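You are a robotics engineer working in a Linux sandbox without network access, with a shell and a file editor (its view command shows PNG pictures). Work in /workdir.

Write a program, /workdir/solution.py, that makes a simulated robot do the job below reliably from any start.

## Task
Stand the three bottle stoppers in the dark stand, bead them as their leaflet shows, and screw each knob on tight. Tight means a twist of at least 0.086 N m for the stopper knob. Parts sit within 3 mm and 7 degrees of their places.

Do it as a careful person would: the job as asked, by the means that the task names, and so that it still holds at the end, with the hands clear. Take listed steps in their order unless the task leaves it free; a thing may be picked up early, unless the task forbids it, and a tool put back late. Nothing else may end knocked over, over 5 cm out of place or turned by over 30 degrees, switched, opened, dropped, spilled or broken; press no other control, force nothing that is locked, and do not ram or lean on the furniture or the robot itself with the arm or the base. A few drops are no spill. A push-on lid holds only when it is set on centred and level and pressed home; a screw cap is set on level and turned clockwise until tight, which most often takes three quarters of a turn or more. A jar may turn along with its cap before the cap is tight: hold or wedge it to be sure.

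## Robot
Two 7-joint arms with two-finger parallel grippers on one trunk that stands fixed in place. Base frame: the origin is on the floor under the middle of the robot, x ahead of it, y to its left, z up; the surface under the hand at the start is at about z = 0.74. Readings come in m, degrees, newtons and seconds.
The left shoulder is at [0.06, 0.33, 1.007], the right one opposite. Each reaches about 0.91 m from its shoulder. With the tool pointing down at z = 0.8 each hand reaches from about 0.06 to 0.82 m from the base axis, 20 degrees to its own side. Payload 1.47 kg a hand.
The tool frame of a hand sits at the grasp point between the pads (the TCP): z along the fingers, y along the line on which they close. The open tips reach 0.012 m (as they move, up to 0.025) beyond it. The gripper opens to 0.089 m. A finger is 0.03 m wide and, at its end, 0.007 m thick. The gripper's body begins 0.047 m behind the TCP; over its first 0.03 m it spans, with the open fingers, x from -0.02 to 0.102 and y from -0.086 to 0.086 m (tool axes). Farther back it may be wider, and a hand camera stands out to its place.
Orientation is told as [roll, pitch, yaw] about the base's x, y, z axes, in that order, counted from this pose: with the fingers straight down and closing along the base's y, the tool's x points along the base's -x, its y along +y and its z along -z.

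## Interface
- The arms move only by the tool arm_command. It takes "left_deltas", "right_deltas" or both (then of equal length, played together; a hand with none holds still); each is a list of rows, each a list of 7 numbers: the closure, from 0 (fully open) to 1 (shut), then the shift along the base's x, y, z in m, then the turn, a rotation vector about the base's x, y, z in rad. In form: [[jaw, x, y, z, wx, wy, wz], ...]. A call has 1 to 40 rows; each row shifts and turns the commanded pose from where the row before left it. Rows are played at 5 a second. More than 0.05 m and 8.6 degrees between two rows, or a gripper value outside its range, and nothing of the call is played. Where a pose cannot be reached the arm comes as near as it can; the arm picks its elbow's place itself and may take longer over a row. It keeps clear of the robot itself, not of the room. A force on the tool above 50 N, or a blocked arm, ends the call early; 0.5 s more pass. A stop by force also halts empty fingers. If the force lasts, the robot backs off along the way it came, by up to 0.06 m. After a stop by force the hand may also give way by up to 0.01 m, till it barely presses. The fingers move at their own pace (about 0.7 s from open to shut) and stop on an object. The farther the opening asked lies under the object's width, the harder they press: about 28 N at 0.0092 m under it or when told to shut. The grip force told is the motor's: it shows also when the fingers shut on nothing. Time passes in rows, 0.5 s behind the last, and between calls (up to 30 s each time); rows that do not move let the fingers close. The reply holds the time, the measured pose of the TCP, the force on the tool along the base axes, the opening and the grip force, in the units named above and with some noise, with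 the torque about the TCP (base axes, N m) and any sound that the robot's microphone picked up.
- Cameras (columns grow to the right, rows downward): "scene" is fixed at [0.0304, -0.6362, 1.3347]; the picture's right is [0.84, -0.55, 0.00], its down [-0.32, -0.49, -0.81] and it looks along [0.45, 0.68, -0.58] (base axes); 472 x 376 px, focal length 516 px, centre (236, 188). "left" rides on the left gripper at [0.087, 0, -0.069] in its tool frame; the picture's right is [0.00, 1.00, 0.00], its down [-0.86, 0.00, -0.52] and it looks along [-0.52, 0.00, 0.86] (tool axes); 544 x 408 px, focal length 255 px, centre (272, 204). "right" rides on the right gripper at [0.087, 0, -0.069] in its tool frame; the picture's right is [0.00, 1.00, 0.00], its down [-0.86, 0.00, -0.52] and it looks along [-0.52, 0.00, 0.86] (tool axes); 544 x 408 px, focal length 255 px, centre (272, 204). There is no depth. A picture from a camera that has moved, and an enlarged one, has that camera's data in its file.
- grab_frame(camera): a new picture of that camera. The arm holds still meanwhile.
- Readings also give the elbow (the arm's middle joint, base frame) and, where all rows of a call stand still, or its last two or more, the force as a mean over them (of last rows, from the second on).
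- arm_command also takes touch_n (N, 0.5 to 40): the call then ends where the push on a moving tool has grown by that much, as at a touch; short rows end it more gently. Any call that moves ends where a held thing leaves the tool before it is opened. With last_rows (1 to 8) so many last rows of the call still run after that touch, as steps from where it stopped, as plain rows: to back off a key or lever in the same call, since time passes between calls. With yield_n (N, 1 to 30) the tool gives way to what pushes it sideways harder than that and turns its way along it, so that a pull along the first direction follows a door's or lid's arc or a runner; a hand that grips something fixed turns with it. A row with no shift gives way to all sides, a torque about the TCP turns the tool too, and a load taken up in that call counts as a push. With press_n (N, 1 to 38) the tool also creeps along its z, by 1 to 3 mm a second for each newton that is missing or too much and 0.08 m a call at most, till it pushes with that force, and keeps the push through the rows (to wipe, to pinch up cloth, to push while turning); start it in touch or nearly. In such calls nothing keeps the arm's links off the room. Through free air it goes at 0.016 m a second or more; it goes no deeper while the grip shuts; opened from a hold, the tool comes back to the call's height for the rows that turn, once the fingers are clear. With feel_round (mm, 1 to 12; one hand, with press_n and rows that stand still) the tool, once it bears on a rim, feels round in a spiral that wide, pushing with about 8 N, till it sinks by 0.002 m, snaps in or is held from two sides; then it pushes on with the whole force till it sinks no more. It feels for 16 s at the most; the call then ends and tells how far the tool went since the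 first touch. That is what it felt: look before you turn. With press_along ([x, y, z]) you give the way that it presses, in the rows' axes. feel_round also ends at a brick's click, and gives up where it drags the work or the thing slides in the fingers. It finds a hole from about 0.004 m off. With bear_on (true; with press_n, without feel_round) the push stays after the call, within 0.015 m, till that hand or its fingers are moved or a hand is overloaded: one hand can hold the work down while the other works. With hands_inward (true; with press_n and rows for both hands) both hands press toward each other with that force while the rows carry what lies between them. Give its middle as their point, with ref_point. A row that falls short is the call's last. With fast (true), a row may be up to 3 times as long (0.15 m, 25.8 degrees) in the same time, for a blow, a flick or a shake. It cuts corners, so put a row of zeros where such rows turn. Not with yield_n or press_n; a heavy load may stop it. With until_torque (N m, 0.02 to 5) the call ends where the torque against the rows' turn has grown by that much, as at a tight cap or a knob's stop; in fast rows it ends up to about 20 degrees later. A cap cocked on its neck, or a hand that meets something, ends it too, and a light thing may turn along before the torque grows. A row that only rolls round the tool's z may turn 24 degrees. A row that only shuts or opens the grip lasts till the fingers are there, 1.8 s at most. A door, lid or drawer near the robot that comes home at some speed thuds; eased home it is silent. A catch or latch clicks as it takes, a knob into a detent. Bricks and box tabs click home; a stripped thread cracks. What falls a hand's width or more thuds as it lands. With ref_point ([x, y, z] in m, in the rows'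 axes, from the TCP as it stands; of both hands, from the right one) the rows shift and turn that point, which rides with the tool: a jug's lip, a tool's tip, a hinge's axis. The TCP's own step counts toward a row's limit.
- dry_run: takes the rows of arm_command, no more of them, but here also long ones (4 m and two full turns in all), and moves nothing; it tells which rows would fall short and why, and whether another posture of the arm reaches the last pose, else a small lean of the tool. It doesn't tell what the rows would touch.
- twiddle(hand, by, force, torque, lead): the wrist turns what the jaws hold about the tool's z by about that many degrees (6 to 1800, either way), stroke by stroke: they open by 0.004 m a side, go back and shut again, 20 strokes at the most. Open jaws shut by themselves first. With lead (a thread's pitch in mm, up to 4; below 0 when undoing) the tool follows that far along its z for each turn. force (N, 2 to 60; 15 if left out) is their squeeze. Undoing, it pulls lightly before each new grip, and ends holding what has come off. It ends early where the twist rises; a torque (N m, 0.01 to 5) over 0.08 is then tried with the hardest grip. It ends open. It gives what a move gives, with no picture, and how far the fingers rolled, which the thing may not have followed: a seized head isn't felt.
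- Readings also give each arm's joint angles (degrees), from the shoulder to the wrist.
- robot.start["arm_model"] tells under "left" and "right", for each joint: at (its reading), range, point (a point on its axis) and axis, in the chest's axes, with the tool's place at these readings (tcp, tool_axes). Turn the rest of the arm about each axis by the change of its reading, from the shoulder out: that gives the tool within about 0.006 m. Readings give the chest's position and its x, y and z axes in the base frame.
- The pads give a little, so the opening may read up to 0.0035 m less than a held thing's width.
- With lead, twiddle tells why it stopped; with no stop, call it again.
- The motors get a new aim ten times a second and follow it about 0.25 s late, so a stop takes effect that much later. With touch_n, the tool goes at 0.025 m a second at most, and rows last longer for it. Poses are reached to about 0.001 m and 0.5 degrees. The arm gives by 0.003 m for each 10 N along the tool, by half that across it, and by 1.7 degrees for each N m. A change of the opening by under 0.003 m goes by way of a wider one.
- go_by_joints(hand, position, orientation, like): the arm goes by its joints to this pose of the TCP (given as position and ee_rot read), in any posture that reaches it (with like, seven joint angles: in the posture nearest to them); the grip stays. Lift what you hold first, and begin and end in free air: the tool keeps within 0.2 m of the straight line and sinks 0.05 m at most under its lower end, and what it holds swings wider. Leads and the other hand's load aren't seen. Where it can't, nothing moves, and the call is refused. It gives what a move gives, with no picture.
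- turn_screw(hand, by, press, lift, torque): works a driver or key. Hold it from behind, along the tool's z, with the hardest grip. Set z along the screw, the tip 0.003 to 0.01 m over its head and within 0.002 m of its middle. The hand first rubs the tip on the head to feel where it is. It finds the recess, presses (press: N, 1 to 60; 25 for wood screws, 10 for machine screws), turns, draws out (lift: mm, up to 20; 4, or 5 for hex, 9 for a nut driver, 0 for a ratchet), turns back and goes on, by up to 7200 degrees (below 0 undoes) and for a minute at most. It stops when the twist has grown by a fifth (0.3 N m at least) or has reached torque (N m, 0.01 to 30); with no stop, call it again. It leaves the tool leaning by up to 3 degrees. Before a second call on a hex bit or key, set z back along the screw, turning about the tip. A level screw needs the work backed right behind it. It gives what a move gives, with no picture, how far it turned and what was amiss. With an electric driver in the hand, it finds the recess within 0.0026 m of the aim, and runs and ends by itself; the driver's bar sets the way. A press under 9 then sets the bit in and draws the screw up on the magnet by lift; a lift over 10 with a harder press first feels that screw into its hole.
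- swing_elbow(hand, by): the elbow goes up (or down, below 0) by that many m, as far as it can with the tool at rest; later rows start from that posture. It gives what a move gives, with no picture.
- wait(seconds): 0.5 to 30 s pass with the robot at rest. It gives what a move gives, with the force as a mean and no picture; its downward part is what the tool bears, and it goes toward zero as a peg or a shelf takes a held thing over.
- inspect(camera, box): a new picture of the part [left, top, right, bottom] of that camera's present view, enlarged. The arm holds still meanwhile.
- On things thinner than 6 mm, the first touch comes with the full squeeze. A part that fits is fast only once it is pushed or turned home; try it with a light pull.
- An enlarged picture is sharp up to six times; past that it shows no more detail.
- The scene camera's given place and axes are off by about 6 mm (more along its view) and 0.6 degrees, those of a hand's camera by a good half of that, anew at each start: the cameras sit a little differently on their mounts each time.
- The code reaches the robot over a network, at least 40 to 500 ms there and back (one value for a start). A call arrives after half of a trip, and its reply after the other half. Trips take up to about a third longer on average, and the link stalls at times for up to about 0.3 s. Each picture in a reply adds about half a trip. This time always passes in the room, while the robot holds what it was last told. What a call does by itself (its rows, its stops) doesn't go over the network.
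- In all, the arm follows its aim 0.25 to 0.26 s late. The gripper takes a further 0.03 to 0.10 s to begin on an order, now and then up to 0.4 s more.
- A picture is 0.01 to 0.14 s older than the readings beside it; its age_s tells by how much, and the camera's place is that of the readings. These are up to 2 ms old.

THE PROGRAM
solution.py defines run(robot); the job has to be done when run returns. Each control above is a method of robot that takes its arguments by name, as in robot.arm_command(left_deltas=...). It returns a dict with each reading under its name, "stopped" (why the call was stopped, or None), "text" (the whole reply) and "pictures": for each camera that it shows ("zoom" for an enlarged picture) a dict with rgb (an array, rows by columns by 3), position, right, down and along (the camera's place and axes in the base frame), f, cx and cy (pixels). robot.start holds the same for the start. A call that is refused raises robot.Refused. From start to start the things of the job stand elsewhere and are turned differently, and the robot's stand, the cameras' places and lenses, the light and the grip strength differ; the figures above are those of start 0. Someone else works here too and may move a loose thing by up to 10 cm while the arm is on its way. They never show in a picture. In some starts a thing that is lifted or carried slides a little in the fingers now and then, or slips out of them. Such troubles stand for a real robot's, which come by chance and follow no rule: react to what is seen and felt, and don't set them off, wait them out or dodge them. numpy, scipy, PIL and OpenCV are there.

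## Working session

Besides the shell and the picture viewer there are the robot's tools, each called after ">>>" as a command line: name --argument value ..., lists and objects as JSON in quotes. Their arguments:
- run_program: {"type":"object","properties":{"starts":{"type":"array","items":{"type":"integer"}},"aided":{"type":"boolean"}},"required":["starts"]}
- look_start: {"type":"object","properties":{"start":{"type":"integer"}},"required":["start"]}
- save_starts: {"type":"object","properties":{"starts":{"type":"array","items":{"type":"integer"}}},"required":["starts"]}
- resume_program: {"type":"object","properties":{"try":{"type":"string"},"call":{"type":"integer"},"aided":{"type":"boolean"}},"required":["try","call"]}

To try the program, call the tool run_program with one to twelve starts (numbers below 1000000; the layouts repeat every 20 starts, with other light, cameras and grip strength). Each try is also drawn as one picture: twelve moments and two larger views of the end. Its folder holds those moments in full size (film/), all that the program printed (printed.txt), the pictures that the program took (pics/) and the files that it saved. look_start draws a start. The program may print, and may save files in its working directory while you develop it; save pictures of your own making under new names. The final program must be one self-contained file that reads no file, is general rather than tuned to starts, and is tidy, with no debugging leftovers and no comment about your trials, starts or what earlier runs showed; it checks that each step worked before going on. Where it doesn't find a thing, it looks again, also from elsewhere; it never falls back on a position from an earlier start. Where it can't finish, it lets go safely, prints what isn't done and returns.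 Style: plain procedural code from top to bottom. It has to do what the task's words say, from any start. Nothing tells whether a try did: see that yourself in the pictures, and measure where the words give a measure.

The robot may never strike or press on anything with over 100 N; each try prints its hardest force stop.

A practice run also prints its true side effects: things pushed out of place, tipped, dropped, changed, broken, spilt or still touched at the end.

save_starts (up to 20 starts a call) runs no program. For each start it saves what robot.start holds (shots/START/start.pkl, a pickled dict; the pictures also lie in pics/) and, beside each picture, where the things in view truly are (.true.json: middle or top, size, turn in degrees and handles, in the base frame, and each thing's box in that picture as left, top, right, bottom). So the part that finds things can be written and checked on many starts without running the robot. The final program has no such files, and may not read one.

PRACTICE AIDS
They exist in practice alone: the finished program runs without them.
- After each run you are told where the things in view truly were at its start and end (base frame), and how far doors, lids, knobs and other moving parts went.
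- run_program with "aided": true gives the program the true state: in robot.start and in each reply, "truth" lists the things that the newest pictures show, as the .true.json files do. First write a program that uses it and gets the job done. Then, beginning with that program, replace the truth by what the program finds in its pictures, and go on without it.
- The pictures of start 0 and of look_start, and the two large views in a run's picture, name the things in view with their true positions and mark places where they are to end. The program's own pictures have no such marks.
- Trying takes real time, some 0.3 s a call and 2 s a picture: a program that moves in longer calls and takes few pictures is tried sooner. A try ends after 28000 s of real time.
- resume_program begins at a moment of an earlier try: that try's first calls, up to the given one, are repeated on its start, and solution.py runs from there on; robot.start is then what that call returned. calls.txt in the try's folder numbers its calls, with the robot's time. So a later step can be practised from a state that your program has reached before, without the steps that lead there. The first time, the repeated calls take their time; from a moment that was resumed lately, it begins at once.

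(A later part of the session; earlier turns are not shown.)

```bash
cd /workdir; ls; wc -l src/*.py; cat src/00_head.py src/05_things.py src/10_motion.py
```

```text
log.txt
mk.sh
my
pics
runs
shots
solution.py
src
src_bak_0700
start0
   39 src/00_head.py
   91 src/05_things.py
  165 src/10_motion.py
  176 src/20_pictures.py
  196 src/30_survey.py
  162 src/40_room.py
  162 src/50_locate.py
  140 src/60_pick.py
  384 src/70_job.py
 1515 total
"""Stand three bottle stoppers in the dark stand, bead them and screw their knobs tight.

Lengths are in metres and angles in degrees, in the robot's base frame unless told otherwise.
"""
import itertools

import cv2
import numpy as np
from scipy import ndimage
from scipy.optimize import least_squares
from scipy.spatial.distance import cdist
from scipy.spatial.transform import Rotation

HANDS = ("right", "left")
SIDE = {"left": 1, "right": -1}
OTHER = {"left": "right", "right": "left"}
UP = np.array([0.0, 0.0, 1.0])
FINGERS_DOWN = np.diag([-1.0, 1.0, -1.0])
FULL_OPENING = 0.089
TIP_REACH = 0.0253          # the finger ends beyond the TCP when they hold a small thing
PAD = 0.015                 # half the width of a finger
CRUISE = 0.92               # a height of the TCP at which the fingers clear the stoppers
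CAMERA_AT = np.array([0.087, 0.0, -0.069])
CAMERA_AXES = np.array([[0.0, 1.0, 0.0], [-0.856, 0.0, -0.517], [-0.517, 0.0, 0.856]]).T


class Record:
    """A bundle of named values."""

    def __init__(self, **values):
        vars(self).update(values)


class Trouble(Exception):
    """A step cannot be done."""


# All that is known while the job runs; run() fills it.
W = Record()


# ---------------------------------------------------------------- the things of the job

TABLE = 0.74
STAND = Record(name="stand", colour="stand", length=0.176, width=0.064, top=TABLE + 0.052, spacing=0.058)
HOLDER = Record(name="holder", colour="wood", length=0.15, width=0.047, top=TABLE + 0.052, spacing=0.052)

BOARD_TOP, PIN_TOP = TABLE + 0.009, TABLE + 0.016
HEAD_TOP, ROD_TIP, KNOB_SEATED = TABLE + 0.066, TABLE + 0.127, TABLE + 0.128      # of a standing stopper
TIGHT = 0.13        # N m; the twist given to a knob, well over the 0.086 that is asked for
LEAFLET_LEAN, LEAFLET_TOP, CLUTTER_TOP = 20, TABLE + 0.32, TABLE + 0.055
PINS = list(itertools.product((-0.0825, -0.0275, 0.0275, 0.0825), (-0.028, 0.028)))
MAP_CORNER, MAP_SIZE = np.array([0.1, -0.48]), (760, 1000)

# Red over green and blue over green, as logarithms.
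COLOUR = {"wood": (0.15, -0.25), "mat": (-0.09, -0.08), "cloth": (-0.09, 0.15), "stand": (0.26, -0.14),
          "white": (0.0, 0.01), "knob": (-0.01, 0.04), "gold": (0.18, -0.62), "glaring gold": (0.0, -0.52),
          "orange": (0.6, -1.0), "red": (1.05, -0.1), "green": (-0.68, -0.5), "blue": (-0.5, 0.67)}


def turned(profile, creases=(), mouths=()):
    """A turned shape from (radius, height) pairs in mm, bottom first.

    Creases are the numbers of the pairs that show as a line; mouths are circles in its end faces.
    """
    profile = np.array(profile) / 1000
    return Record(profile=profile, creases=creases, mouths=np.reshape(mouths, (-1, 2)) / 1000,
                  radius=profile[:, 0].max(), height=np.ptp(profile[:, 1]))


def bead(diameter, height, face):
    """A bead whose side is an arc between two flat faces of this diameter."""
    arc = 2 * np.arctan2(diameter - face, height)
    angles = np.linspace(-arc, arc, 9)
    side = np.c_[diameter / 2 - height / 2 * (1 - np.cos(angles)) / np.sin(arc), height / 2 * np.sin(angles) / np.sin(arc)]
    mouths = [(radius, end * (height / 2 - sunk)) for end in (-1, 1) for radius, sunk in ((3.3, 0), (2.4, 0.9))]
    return turned([(0, -height / 2), *side, (0, height / 2)], (1, 9), mouths)


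# A part's origin is its middle, a stopper's the top of its head.
ROD = [(1.9, 54), (1.91, 60), (0.8, 61), (0, 61)]
HEAD = [(12.3, -14), (12.3, -2.4), (1.9, 0)]
RINGED_CONE = [(0, -59), *((13.3 + z / 5, z) for z in (-59, -43.7, -41, -36.7, -34, -29.6, -27, -24)), (8.8, -14)]
SHAPE = {"gold": bead(17.9, 10, 16), "white": bead(16.1, 14, 10.4), "blue": bead(21.9, 20, 7),
         "orange": bead(27.8, 26, 7), "green": bead(23.5, 12, 18.8), "red": bead(18.4, 22, 14),
         "knob": turned([(0, -8), (5.5, -8), (5.5, -5), (8.8, -3.8), (8.8, 4.8), (4.7, 8), (0, 8)],
                        (1, 2, 3, 4, 5), [(2, -8)]),
         "stopper": turned([(0, -14), *HEAD, *ROD], (2, 4, 5))}
PARTS = [kind for kind in SHAPE if kind != "stopper"]
GREY = ("white", "knob")        # only a close look tells these two apart
CONE_AND_HEAD = turned([*RINGED_CONE, *HEAD, (1.9, 10), (0, 10)], (2, 3, 4, 5, 6, 7, 11))
HOLE = turned([(0, 0), (9.5, 0), (0, 0.01)])

# The score with which a fit of each shape is sure. Half of it is enough where the thing is expected.
SURE = {"gold": 0.45, "white": 0.45, "blue": 0.4, "orange": 0.4, "green": 0.45, "red": 0.4, "knob": 0.2, "stopper": 0.16, "hole": 0.2}

# The beads of the leaflet, from the head of each stopper up; the stoppers from left to right.
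PATTERNS = (("gold", "blue", "gold", "white"), ("white", "orange", "white"), ("green", "gold", "red", "gold"))


def extent(shape, rise):
    """How far a shape reaches from its origin in a direction that has this share along its axis."""
    rise = np.clip(rise, -1, 1)[..., None]
    return (shape.profile[:, 0] * np.sqrt(1 - rise ** 2) + shape.profile[:, 1] * rise).max(-1)


def lean(kind, axis):
    """The angle by which a thing is off upright. A bead is the same either way up."""
    rise = axis[..., 2] if kind in ("knob", "stopper") else np.abs(axis[..., 2])
    return np.degrees(np.arccos(np.clip(rise, -1, 1)))


def stack_top(stopper):
    return HEAD_TOP + sum(SHAPE[kind].height for kind in stopper.beads)


def plumb(thing, height):
    """The place at this height on the plumb line through a thing."""
    return np.array([*thing.centre[:2], height])


def upper_end(stopper):
    """The shape of a stopper from its uppermost bead up."""
    if not stopper.beads:
        return SHAPE["stopper"]
    top, below = (stack_top(stopper) - HEAD_TOP) * 1000, SHAPE[stopper.beads[-1]]
    side = 1000 * (below.profile[:-1] - [0, below.height / 2]) + [0, top]
    if stopper.capped:
        return turned([*side, *(1000 * SHAPE["knob"].profile[1:] + [0, top + 8.5])], (9, 11, 12, 13, 14))
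    return turned([*side, (1.9, top), *ROD], (9, 11, 12))


# ---------------------------------------------------------------- moving the arms

def unit(v):
    return v / max(np.linalg.norm(v), 1e-12)


def heading(angle):
    """The level unit vector at this angle from the base's x."""
    angle = np.radians(angle)
    return np.stack([np.cos(angle), np.sin(angle), 0 * angle], -1)


def bearing(v):
    return np.degrees(np.arctan2(v[..., 1], v[..., 0]))


def wrap(angle):
    return (angle + 180) % 360 - 180


def combinations(*choices):
    """Every way to take one of each of the choices, as one array for each."""
    return np.array(list(itertools.product(*choices)), float).T


def axes(yaw, pitch=0.0):
    """Tool axes. The camera lies opposite heading(yaw); a pitch below 0 points the fingers along it."""
    return Rotation.from_euler("yz", np.stack(np.broadcast_arrays(pitch, yaw), -1), degrees=True).as_matrix() @ FINGERS_DOWN


def apply(frames, vectors):
    return (frames @ np.asarray(vectors)[..., None])[..., 0]


def note(reply):
    W.now.update(reply)
    return reply


def tool(hand):
    """The measured place and axes of a hand."""
    turn = Rotation.from_euler("xyz", W.now[hand + "_ee_rot"], degrees=True).as_matrix()
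    return np.array(W.now[hand + "_position"]), turn @ FINGERS_DOWN


def opening(hand):
    return W.now[hand + "_gripper_width"]


def carrier(thing):
    """The hand that holds a thing, or None."""
    return next((hand for hand, arm in W.arm.items() if arm.held and arm.held.thing is thing), None)


def wrist_middle(hand, place):
    """The yaw at which the wrist is in the middle of its one turn, at this place."""
    return bearing(place - W.shoulder[hand]) + SIDE[hand] * 180


def wrist_yaw(hand, place, yaw):
    """The same yaw, counted within the one turn that the wrist has at this place."""
    middle = wrist_middle(hand, place)
    return middle + wrap(yaw - middle)


def stretch(hand, places, frames):
    """How far the wrist is from the shoulder in these poses."""
    inward = W.shoulder[hand] - places + 0.247 * frames[..., 2]
    along = (inward * frames[..., 2]).sum(-1)
    return np.hypot(along, np.sqrt((inward ** 2).sum(-1) - along ** 2) - 0.076)


def strain(hand, places, yaws, pitches):
    """A cost for poses: none when easy, growing toward the arm's limits and infinite past them."""
    reach = stretch(hand, places, axes(yaws, pitches))
    twist = np.abs(wrap(yaws - wrist_middle(hand, places)))
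    cost = 150 * np.maximum(reach - 0.6, 0) + 0.15 * np.maximum(twist - 135, 0)
    return np.where((reach < 0.635) & (twist < 162), cost, np.inf)


def command(hand, place, frame):
    """Keep a hand's commanded pose."""
    arm = W.arm[hand]
    arm.place, arm.axes = place, frame
    arm.yaw += wrap(bearing(frame[:, 1]) - 90 - arm.yaw)
    arm.pitch = -np.degrees(np.arctan2(frame[:, 2] @ heading(arm.yaw), -frame[2, 2]))


def between(start, end, step, turn):
    """Evenly spaced poses after start and up to end; a pose is (place, yaw, pitch)."""
    shift, swing = np.linalg.norm(end[0] - start[0]), np.hypot(end[1] - start[1], end[2] - start[2])
    count = max(1, int(np.ceil(max(shift / step, swing / turn))))
    return [tuple(a + (b - a) * part / count for a, b in zip(start, end)) for part in range(1, count + 1)]


def path(hand, poses, step, turn):
    """The places, yaws and pitches on the way through poses, with a short rest at each."""
    arm = W.arm[hand]
    way = [(arm.place, arm.yaw, arm.pitch)]
    for pose in poses:
        way += between(way[-1], pose, step, turn) + [pose]
    return [np.array(values) for values in zip(*way[1:])]


def rows_to(hand, poses, step, turn):
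    arm = W.arm[hand]
    places, yaws, pitches = path(hand, poses, step, turn)
    frames = Rotation.from_matrix([arm.axes, *axes(yaws, pitches)])
    turns = (frames[1:] * frames[:-1].inv()).as_rotvec()
    return np.c_[np.full(len(places), arm.jaw), np.diff([arm.place, *places], axis=0), turns].round(7).tolist()


def play(hand, rows, **options):
    """Play rows on one hand. Returns why they were stopped, or None."""
    arm = W.arm[hand]
    for first in range(0, len(rows), 40):
        batch = rows[first:first + 40]
        reply = note(W.robot.arm_command(**{hand + "_deltas": batch}, **options))
        for row in batch:
            command(hand, arm.place + row[1:4], Rotation.from_rotvec(row[4:]).as_matrix() @ arm.axes)
        if reply["stopped"]:
            command(hand, *tool(hand))
        if arm.held and opening(hand) < arm.held.width / 2:
            arm.held = None
            raise Trouble("it slipped out of the fingers")
        if reply["stopped"]:
            return reply["stopped"]
    return None


def go(hand, *poses):
    """Move freely through poses."""
    stopped = play(hand, rows_to(hand, poses, 0.04, 8))
    if stopped:
        raise Trouble(stopped)


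def shift(hand, by, step=0.02, **options):
    """Move the tool in a straight line without turning it. Returns why it was stopped, or None."""
    arm = W.arm[hand]
    return play(hand, rows_to(hand, [(arm.place + by, arm.yaw, arm.pitch)], step, 8), **options)


def settle(hand, target, point, **options):
    """Bring a point of the tool onto a target by small corrections, unless it touches something."""
    for gain in (1, 0.6, 0.4, 0.3):
        place, frame = tool(hand)
        error = target - place - frame @ point
        if np.linalg.norm(error) < 0.0004 or shift(hand, gain * error, **options):
            return


def press_down(hand, force):
    """Press what the hand holds straight down for a moment."""
    play(hand, [[W.arm[hand].jaw, 0, 0, 0, 0, 0, 0]] * 8, press_n=force, press_along=[0, 0, -1])
    command(hand, *tool(hand))


def set_fingers(hand, width):
    """Open the fingers to a width, or shut them with 0, and wait for them."""
    arm = W.arm[hand]
    arm.jaw, arm.held = float(1 - width / FULL_OPENING), None
    play(hand, [[arm.jaw, 0, 0, 0, 0, 0, 0]])
```

```bash
cd /workdir; cat src/40_room.py src/60_pick.py
```

```text
# ---------------------------------------------------------------- keeping clear of things

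LEVELS = TABLE + np.array([0, 1, 5, 10, 13, 17, 21, 25, 30, 36, 44, 52.3, 58, 67, 80, 100, 128, 140, 170, 210, 260, 321]) / 1000


def posts(thing):
    """Upright cylinders that enclose a loose part, or a stopper with all that is on it."""
    if thing.kind == "stopper":
        return [post(thing.centre, 0.014, stack_top(thing)), post(thing.centre, 0.009, ROD_TIP + 0.01 * thing.capped)]
    shape = SHAPE[thing.kind]
    radius = shape.radius if lean(thing.kind, thing.axis) < 7 else np.hypot(*shape.profile.T).max()
    return [post(thing.centre, radius, thing.centre[2] + extent(shape, thing.axis[2]))]


def map_room(without=None):
    """For each level, map how far every cell is from the nearest thing that rises to that level."""
    blocks = [block for thing in W.things if thing is not without for block in posts(thing)]
    heights = put_on(W.ground.copy(), W.stand, W.holder, *blocks)
    W.room = np.array([np.float16(cv2.distanceTransform(np.uint8(heights < level), cv2.DIST_L2, 5).clip(0, 200)) for level in LEVELS])


def room_at(points, radius=0.0):
    """How far balls of this radius about the points could move sideways before they meet something."""
    level = np.maximum(np.searchsorted(LEVELS, points[..., 2] - radius, "right") - 1, 0)
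    return np.float32(W.room[(level, *cell(points))]) / 1000 - radius


def hand_balls(narrow, wide):
    """Balls (x, y, z, radius) in the tool frame that stand for a hand whose fingers move between two openings."""
    inner, outer = narrow / 2, wide / 2
    groups = [(np.linspace(-PAD, PAD, 7), np.linspace(inner, outer + 0.007, 4), [TIP_REACH], [0]),
              ([-PAD, PAD], [inner, outer + 0.007], [0.017, 0.009, 0, -0.008, -0.015], [0]),
              ([-0.009, 0, 0.009], [outer + 0.013], [0.017, 0.005, -0.01], [0]),
              *(([-0.012, 0, 0.012], [outer + y], [z], [0.006]) for y, z in ((0.011, -0.025), (0.03, -0.037), (0.048, -0.049))),
              ([-0.008, 0.008], [0.008, 0.026, 0.045], [-0.06, -0.08], [0.014]),
              ([-0.012, 0.012], [0.012, 0.035], [-0.105, -0.13], [0.027]),
              ([-0.043], [0.009], [-0.09, -0.112], [0.014]),
              ([0.045, 0.067, 0.09], [0.008], [-0.088], [0.023]),
              ([0.055], [0], [-0.115], [0.014]),
              ([0], [0], [-0.17, -0.21, -0.25, -0.29], [0.056])]
    half = np.concatenate([combinations(*group).T for group in groups])
    return np.concatenate([half, half * [1, -1, 1, 1]])


def present_balls(hand):
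    """The balls of a hand as it is now, with what it holds."""
    held = W.arm[hand].held
    balls = hand_balls(opening(hand), opening(hand))
    if held is None:
        return balls
    profile = (CONE_AND_HEAD if held.thing.kind == "stopper" else SHAPE[held.thing.kind]).profile
    return np.r_[balls, np.c_[held.centre + np.outer(profile[:, 1], held.axis), 0.6 * profile[:, 0]]]


def clearance(balls, places, frames):
    """For each pose of a hand, the least room that any of its balls has."""
    batches = [slice(first, first + 500) for first in range(0, len(places), 500)]
    return np.concatenate([room_at(places[batch, None] + balls[:, :3] @ frames[batch].transpose(0, 2, 1), balls[:, 3]).min(1)
                           for batch in batches])


def crowding(clear, enough):
    """A cost for clearances: one for each millimetre that is missing, and infinite where there is none."""
    return np.where(clear > 0.0005, 1000 * np.maximum(enough - clear, 0), np.inf)


def route(hand, place, yaw, pitch, approach=np.zeros(3)):
    """A clear way up, across and down to where a last straight approach to a pose begins; None if there is none."""
    arm = W.arm[hand]
    yaw = wrist_yaw(hand, place, yaw)
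    ends = [(arm.place, arm.yaw, arm.pitch), (place - approach, yaw, pitch)]
    balls, ways = present_balls(hand), []
    for rise, *backs in itertools.product((0, 0.04, 0.08), (0, 0.04, 0.12), (0, 0.04, 0.12)):
        tops = [(np.r_[at[:2] - back * unit((at - W.shoulder[hand])[:2]), max(at[2], CRUISE + rise)], *angles)
                for (at, *angles), back in zip(ends, backs)]
        poses = [top for top, end in zip(tops, ends) if np.linalg.norm(top[0] - end[0]) > 0.005] + ends[1:]
        places, yaws, pitches = path(hand, poses, 0.008, 4)
        frames = axes(yaws, pitches)
        clear = clearance(balls, places, frames)
        rising = np.linalg.norm((places - arm.place)[:, :2], axis=1) < 0.003
        if (rising | ((clear > 0) & (stretch(hand, places, frames) < 0.637))).all():
            ways.append(((np.maximum(0.015 - clear, 0) ** 2).sum() + 0.001 * (rise + sum(backs)), poses))
    for _, poses in sorted(ways, key=lambda way: way[0])[:2]:
        rows = rows_to(hand, [*poses, (place, yaw, pitch)], 0.15, 25)
        if "fall short" not in W.robot.dry_run(**{hand + "_deltas": rows})["text"]:
            return poses
    return None


def go_to_best(hand, cost, places, yaws, pitches, approach=np.zeros(3)):
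    """Go to where the approach to the cheapest reachable one of these poses begins, and return its number.

    Each failed try of the present step adds more chance to the choice, so that the next one differs.
    """
    yaws, pitches = np.broadcast_arrays(yaws, pitches)
    approach = np.broadcast_to(approach, places.shape)
    cost = cost + strain(hand, places, yaws, pitches) + 0.006 * np.abs(wrist_yaw(hand, places, yaws) - W.arm[hand].yaw)
    cost = cost + 1.5 * W.failures * sum(np.cos(np.radians(angle + W.random.uniform(0, 360))) for angle in (2 * yaws, 9 * pitches))
    for _ in range(12):
        best = np.argmin(cost)
        if not np.isfinite(cost[best]):
            break
        poses = route(hand, places[best], yaws[best], pitches[best], approach[best])
        if poses:
            W.arm[hand].parked = False
            go(hand, *poses)
            if np.linalg.norm(tool(hand)[0] - W.arm[hand].place) > 0.012:
                command(hand, *tool(hand))
                raise Trouble("the arm fell short")
            return best
        cost[(np.abs(wrap(yaws - yaws[best])) < 12) & (pitches == pitches[best])] = np.inf
    raise Trouble("no clear pose is in reach")


def rest_place(hand):
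    return np.array([0.33, SIDE[hand] * 0.42, 1.1])


def take_rest_posture(hand):
    """Put an arm that is high in free air into its rest posture, with the elbow up, if the robot finds a way there."""
    place = rest_place(hand)
    try:
        note(W.robot.go_by_joints(hand=hand, position=place.tolist(), orientation=[0, 0, 180],
                                  like=[SIDE[hand] * 20, -35, 0, 125, 0, 90, 0]))
    except W.robot.Refused:
        return
    W.arm[hand].yaw, W.arm[hand].parked = wrist_yaw(hand, place, 180), True
    command(hand, *tool(hand))


def park(hand):
    """Take a hand out of the way."""
    arm, place = W.arm[hand], rest_place(hand)
    if not arm.parked:
        straight_up = [(np.r_[arm.place[:2], 1.0], arm.yaw, arm.pitch), (place, wrist_yaw(hand, place, 180), 0)]
        go(hand, *(route(hand, place, 180, 0) or straight_up))
        take_rest_posture(hand)


def make_way(hand):
    """Park the other hand, and this one too if its arm has wound itself far from the rest posture."""
    park(OTHER[hand])
    if np.abs(W.now[hand + "_joint angles"])[[0, 2]].max() > 60:
        park(hand)


def look(hand, place, radius, slant, yaw=None):
    """Take a picture of a place with the camera slanting by this angle, from near the given or the present yaw."""
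    wish = W.arm[hand].yaw if yaw is None else wrist_yaw(hand, place, yaw)
    yaws, off_fingers, heights = combinations(wish + np.arange(0, 360, 15), (0, 15, 30), (CRUISE, CRUISE + 0.05))
    pitches = off_fingers - slant
    frames = axes(yaws, pitches)
    above = heights + (frames @ CAMERA_AT)[:, 2] - place[2]
    lenses = place + above[:, None] * (UP - heading(yaws) * np.tan(np.radians(slant)))
    places = lenses - frames @ CAMERA_AT
    sight = room_at(place + (lenses - place)[:, None] * np.linspace(0.1, 0.8, 30)[:, None]).min(1)
    cost = crowding(clearance(present_balls(hand), places, frames), 0.02) + 1000 * np.maximum(0.016 - sight, 0)
    cost += 0.05 * np.abs(wrist_yaw(hand, places, yaws) - wish) + 0.2 * np.abs(pitches) + 60 * (heights - CRUISE)
    go_to_best(hand, cost, places, yaws, pitches)
    return snap_at(hand, place, radius)


# ---------------------------------------------------------------- picking up and setting down

PITCHES = np.arange(-30, 61, 10)


def pad_below(frames, points):
    """How far the lowest corner of the fingers is below these points of the tool."""
    return np.abs(frames[..., 2, 0]) * PAD + frames[..., 2, 0] * points[..., 0] - frames[..., 2, 2] * (TIP_REACH - points[..., 2])


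def righting(part, pitches, points, in_hand):
    """For grips on a part: the pitch at which to set it down again, as upright as can be, and a cost for that."""
    later = np.arange(-35, 66, 5)
    frames = axes(0, later)
    then = apply(frames, in_hand[:, None])
    left = lean(part.kind, then)
    drop = np.maximum(pad_below(frames, points[:, None]) + 0.001 - extent(SHAPE[part.kind], -then[..., 2]), 0)
    halfway = (lean(part.kind, part.axis) > 120) & (left < 115)
    cost = np.select([left < 12, halfway], [10 + 0.3 * left, 22], 35 + 0.1 * np.abs(later - pitches[:, None]))
    cost += np.where(drop < 0.007, 1000 * drop, np.inf)
    return later[cost.argmin(1)], cost.min(1)


def grips(hand, part, stopper):
    """The ways in which a hand might grip a part that is meant for this stopper, as arrays, with their costs."""
    shape, upright = SHAPE[part.kind], lean(part.kind, part.axis) < 7
    pitch, aside, deep = combinations(PITCHES[:7] if upright else PITCHES, np.array([0, 4, -4, 8, -8, 11, -11]) / 1000,
                                      (0.0015, 0.003, 0.005, 0.007))
    point = np.c_[aside, 0 * aside, TIP_REACH - deep]
    serving = {either: serving_cost(either, part.kind, stopper) for either in HANDS}
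    direct = upright & ((part.kind != "knob") | ((pitch == 0) & (aside == 0))) & (serving[hand] < serving[OTHER[hand]] + 6)
    map_room(part)
    found = []
    for yaw, gap in itertools.product(bearing(part.axis) + np.arange(0, 360, 10 if upright else 30), (0.005, 0.0025)):
        frames = axes(yaw, pitch)
        across = heading(yaw + 90) @ part.axis
        width = extent(shape, across) + extent(shape, -across)
        place = part.centre - apply(frames, point)
        later, after = righting(part, pitch, point, part.axis @ frames)
        cost = crowding(clearance(hand_balls(width, width + 2 * gap), place, frames), 0.007) + np.where(direct, serving[hand], after + min(serving.values()))
        cost += 0.012 / deep + 250 * np.abs(aside) + 0.15 * np.abs(pitch) * upright + 0.02 / gap + 12 * abs(across) * (1 - abs(across))
        found.append(np.broadcast_arrays(cost, yaw, pitch, later, width, gap, direct) + (place, point))
    names = ("cost", "yaw", "pitch", "later", "width", "gap", "direct", "place", "point")
    return Record(**dict(zip(names, map(np.concatenate, zip(*found)))))


def best_hand(part, stopper):
    costs = {}
    for hand in HANDS:
        ways = grips(hand, part, stopper)
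        costs[hand] = min((ways.cost + strain(hand, ways.place, ways.yaw, ways.pitch)).min(), 100) + 2 * W.arm[hand].parked
        costs[hand] += 10 * np.linalg.norm(part.centre - W.shoulder[hand]) + W.failures * W.random.uniform()
    return min(HANDS, key=costs.get)


def grip(hand, thing, width, point, spot, lift):
    """From this far above: check the thing's place, grip it with a point of the tool at this spot of it, and lift it."""
    arm = W.arm[hand]
    picture = snap_at(hand, thing.centre, 0.025)
    thing.centre = locate(thing.kind, SHAPE[thing.kind], picture, thing.centre, thing.axis, [0.004, 0.004, 0])
    target = thing.centre + spot
    settle(hand, target + lift * UP, point)
    shift(hand, -(lift - 0.003) * UP, 0.005, touch_n=4) or settle(hand, target, point, touch_n=4)
    place, frame = tool(hand)
    wide = opening(hand)
    if np.linalg.norm(place + frame @ point - target) < 0.0025:
        set_fingers(hand, 0)
        if abs(opening(hand) - width) < 0.0022:
            place, frame = tool(hand)
            arm.held = Record(thing=thing, width=width, point=point, pitch=arm.pitch,
                              centre=(thing.centre - place) @ frame * [1, 0, 1], axis=thing.axis @ frame)
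            W.things.remove(thing)
        else:
            set_fingers(hand, wide)
    shift(hand, lift * UP, 0.01)
    if arm.held is None:
        raise Trouble("the fingers did not get hold of it")


def let_go(hand, lift):
    """Open the fingers a little and draw them up."""
    set_fingers(hand, W.arm[hand].held.width + 0.01)
    shift(hand, lift * UP, 0.01)


def set_down(hand, pitch):
    """Set the held part on a free spot of the mat, with the hand at this pitch, so that it is easy to grip next."""
    held = W.arm[hand].held
    part, shape, then = held.thing, SHAPE[held.thing.kind], axes(0, pitch) @ held.axis
    map_room()
    spots = map_places(TABLE + max(extent(shape, -then[2]), pad_below(axes(0, pitch), held.centre) + 0.0012))[::15, ::15].reshape(-1, 3)
    inside = np.abs((spots - W.mat.centre) @ heading(W.mat.yaw + np.array([0, 90])).T) < np.array([W.mat.length, W.mat.width]) / 2 - 0.03
    spots = spots[inside.all(1) & (room_at(spots * [1, 1, 0] + (TABLE + 0.002) * UP) > 0.024)]
    index, yaws = combinations(range(len(spots)), range(0, 360, 15))
    spots, frames = spots[index.astype(int)], axes(yaws, pitch)
    places = spots - frames @ held.centre
    balls = hand_balls(held.width, held.width + 0.01)
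    cost = crowding(clearance(balls, places, frames), 0.02) + 20 * np.linalg.norm(spots - W.stand.centre, axis=1)
    lying = lean(part.kind, then) > 20
    next_yaws, next_pitch = (bearing(frames @ held.axis), 60) if lying else (yaws, 0)
    next_frames = axes(next_yaws, next_pitch)
    next_places = spots * [1, 1, 0] + (TABLE + 0.01) * UP - next_frames @ [-0.008 * lying, 0, TIP_REACH - 0.003]
    cost += np.minimum(crowding(clearance(balls, next_places, next_frames), 0.015) + strain(hand, next_places, next_yaws, next_pitch), 30)

    best = go_to_best(hand, cost, places, yaws, pitch, -0.03 * UP)
    settle(hand, spots[best] + 0.03 * UP, held.centre)
    shift(hand, -0.022 * UP, 0.005, touch_n=3) or shift(hand, -0.009 * UP, 0.001, touch_n=2)
    part.centre, part.axis = spots[best], UP
    W.things.append(part)
    let_go(hand, 0.035)


def fetch(kind, stopper):
    """Get an upright part of this kind into a hand that can put it on the stopper, and return that hand."""
    alike = GREY if kind in GREY else (kind,)
    parts = sorted((part for part in W.things if part.kind in alike), key=lambda part: -part.score - 0.15 * (part.kind == kind))
    for part in parts:
        for _ in range(5):
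            hand = best_hand(part, stopper)
            make_way(hand)
            there = examine(hand, part)
            if not there and not W.failures:
                raise Trouble("it is not where it was seen")
            if not there or part.kind != kind:
                break
            if best_hand(part, stopper) != hand:
                hand = OTHER[hand]
                make_way(hand)
                examine(hand, part)
            ways = grips(hand, part, stopper)
            set_fingers(hand, (ways.width + 2 * ways.gap)[ways.cost.argmin()])
            best = go_to_best(hand, ways.cost, ways.place, ways.yaw, ways.pitch, -0.032 * UP)
            set_fingers(hand, (ways.width + 2 * ways.gap)[best])
            grip(hand, part, ways.width[best], ways.point[best], 0, 0.032)
            if ways.direct[best]:
                return hand
            set_down(hand, ways.later[best])
    raise Trouble("none was found")
```

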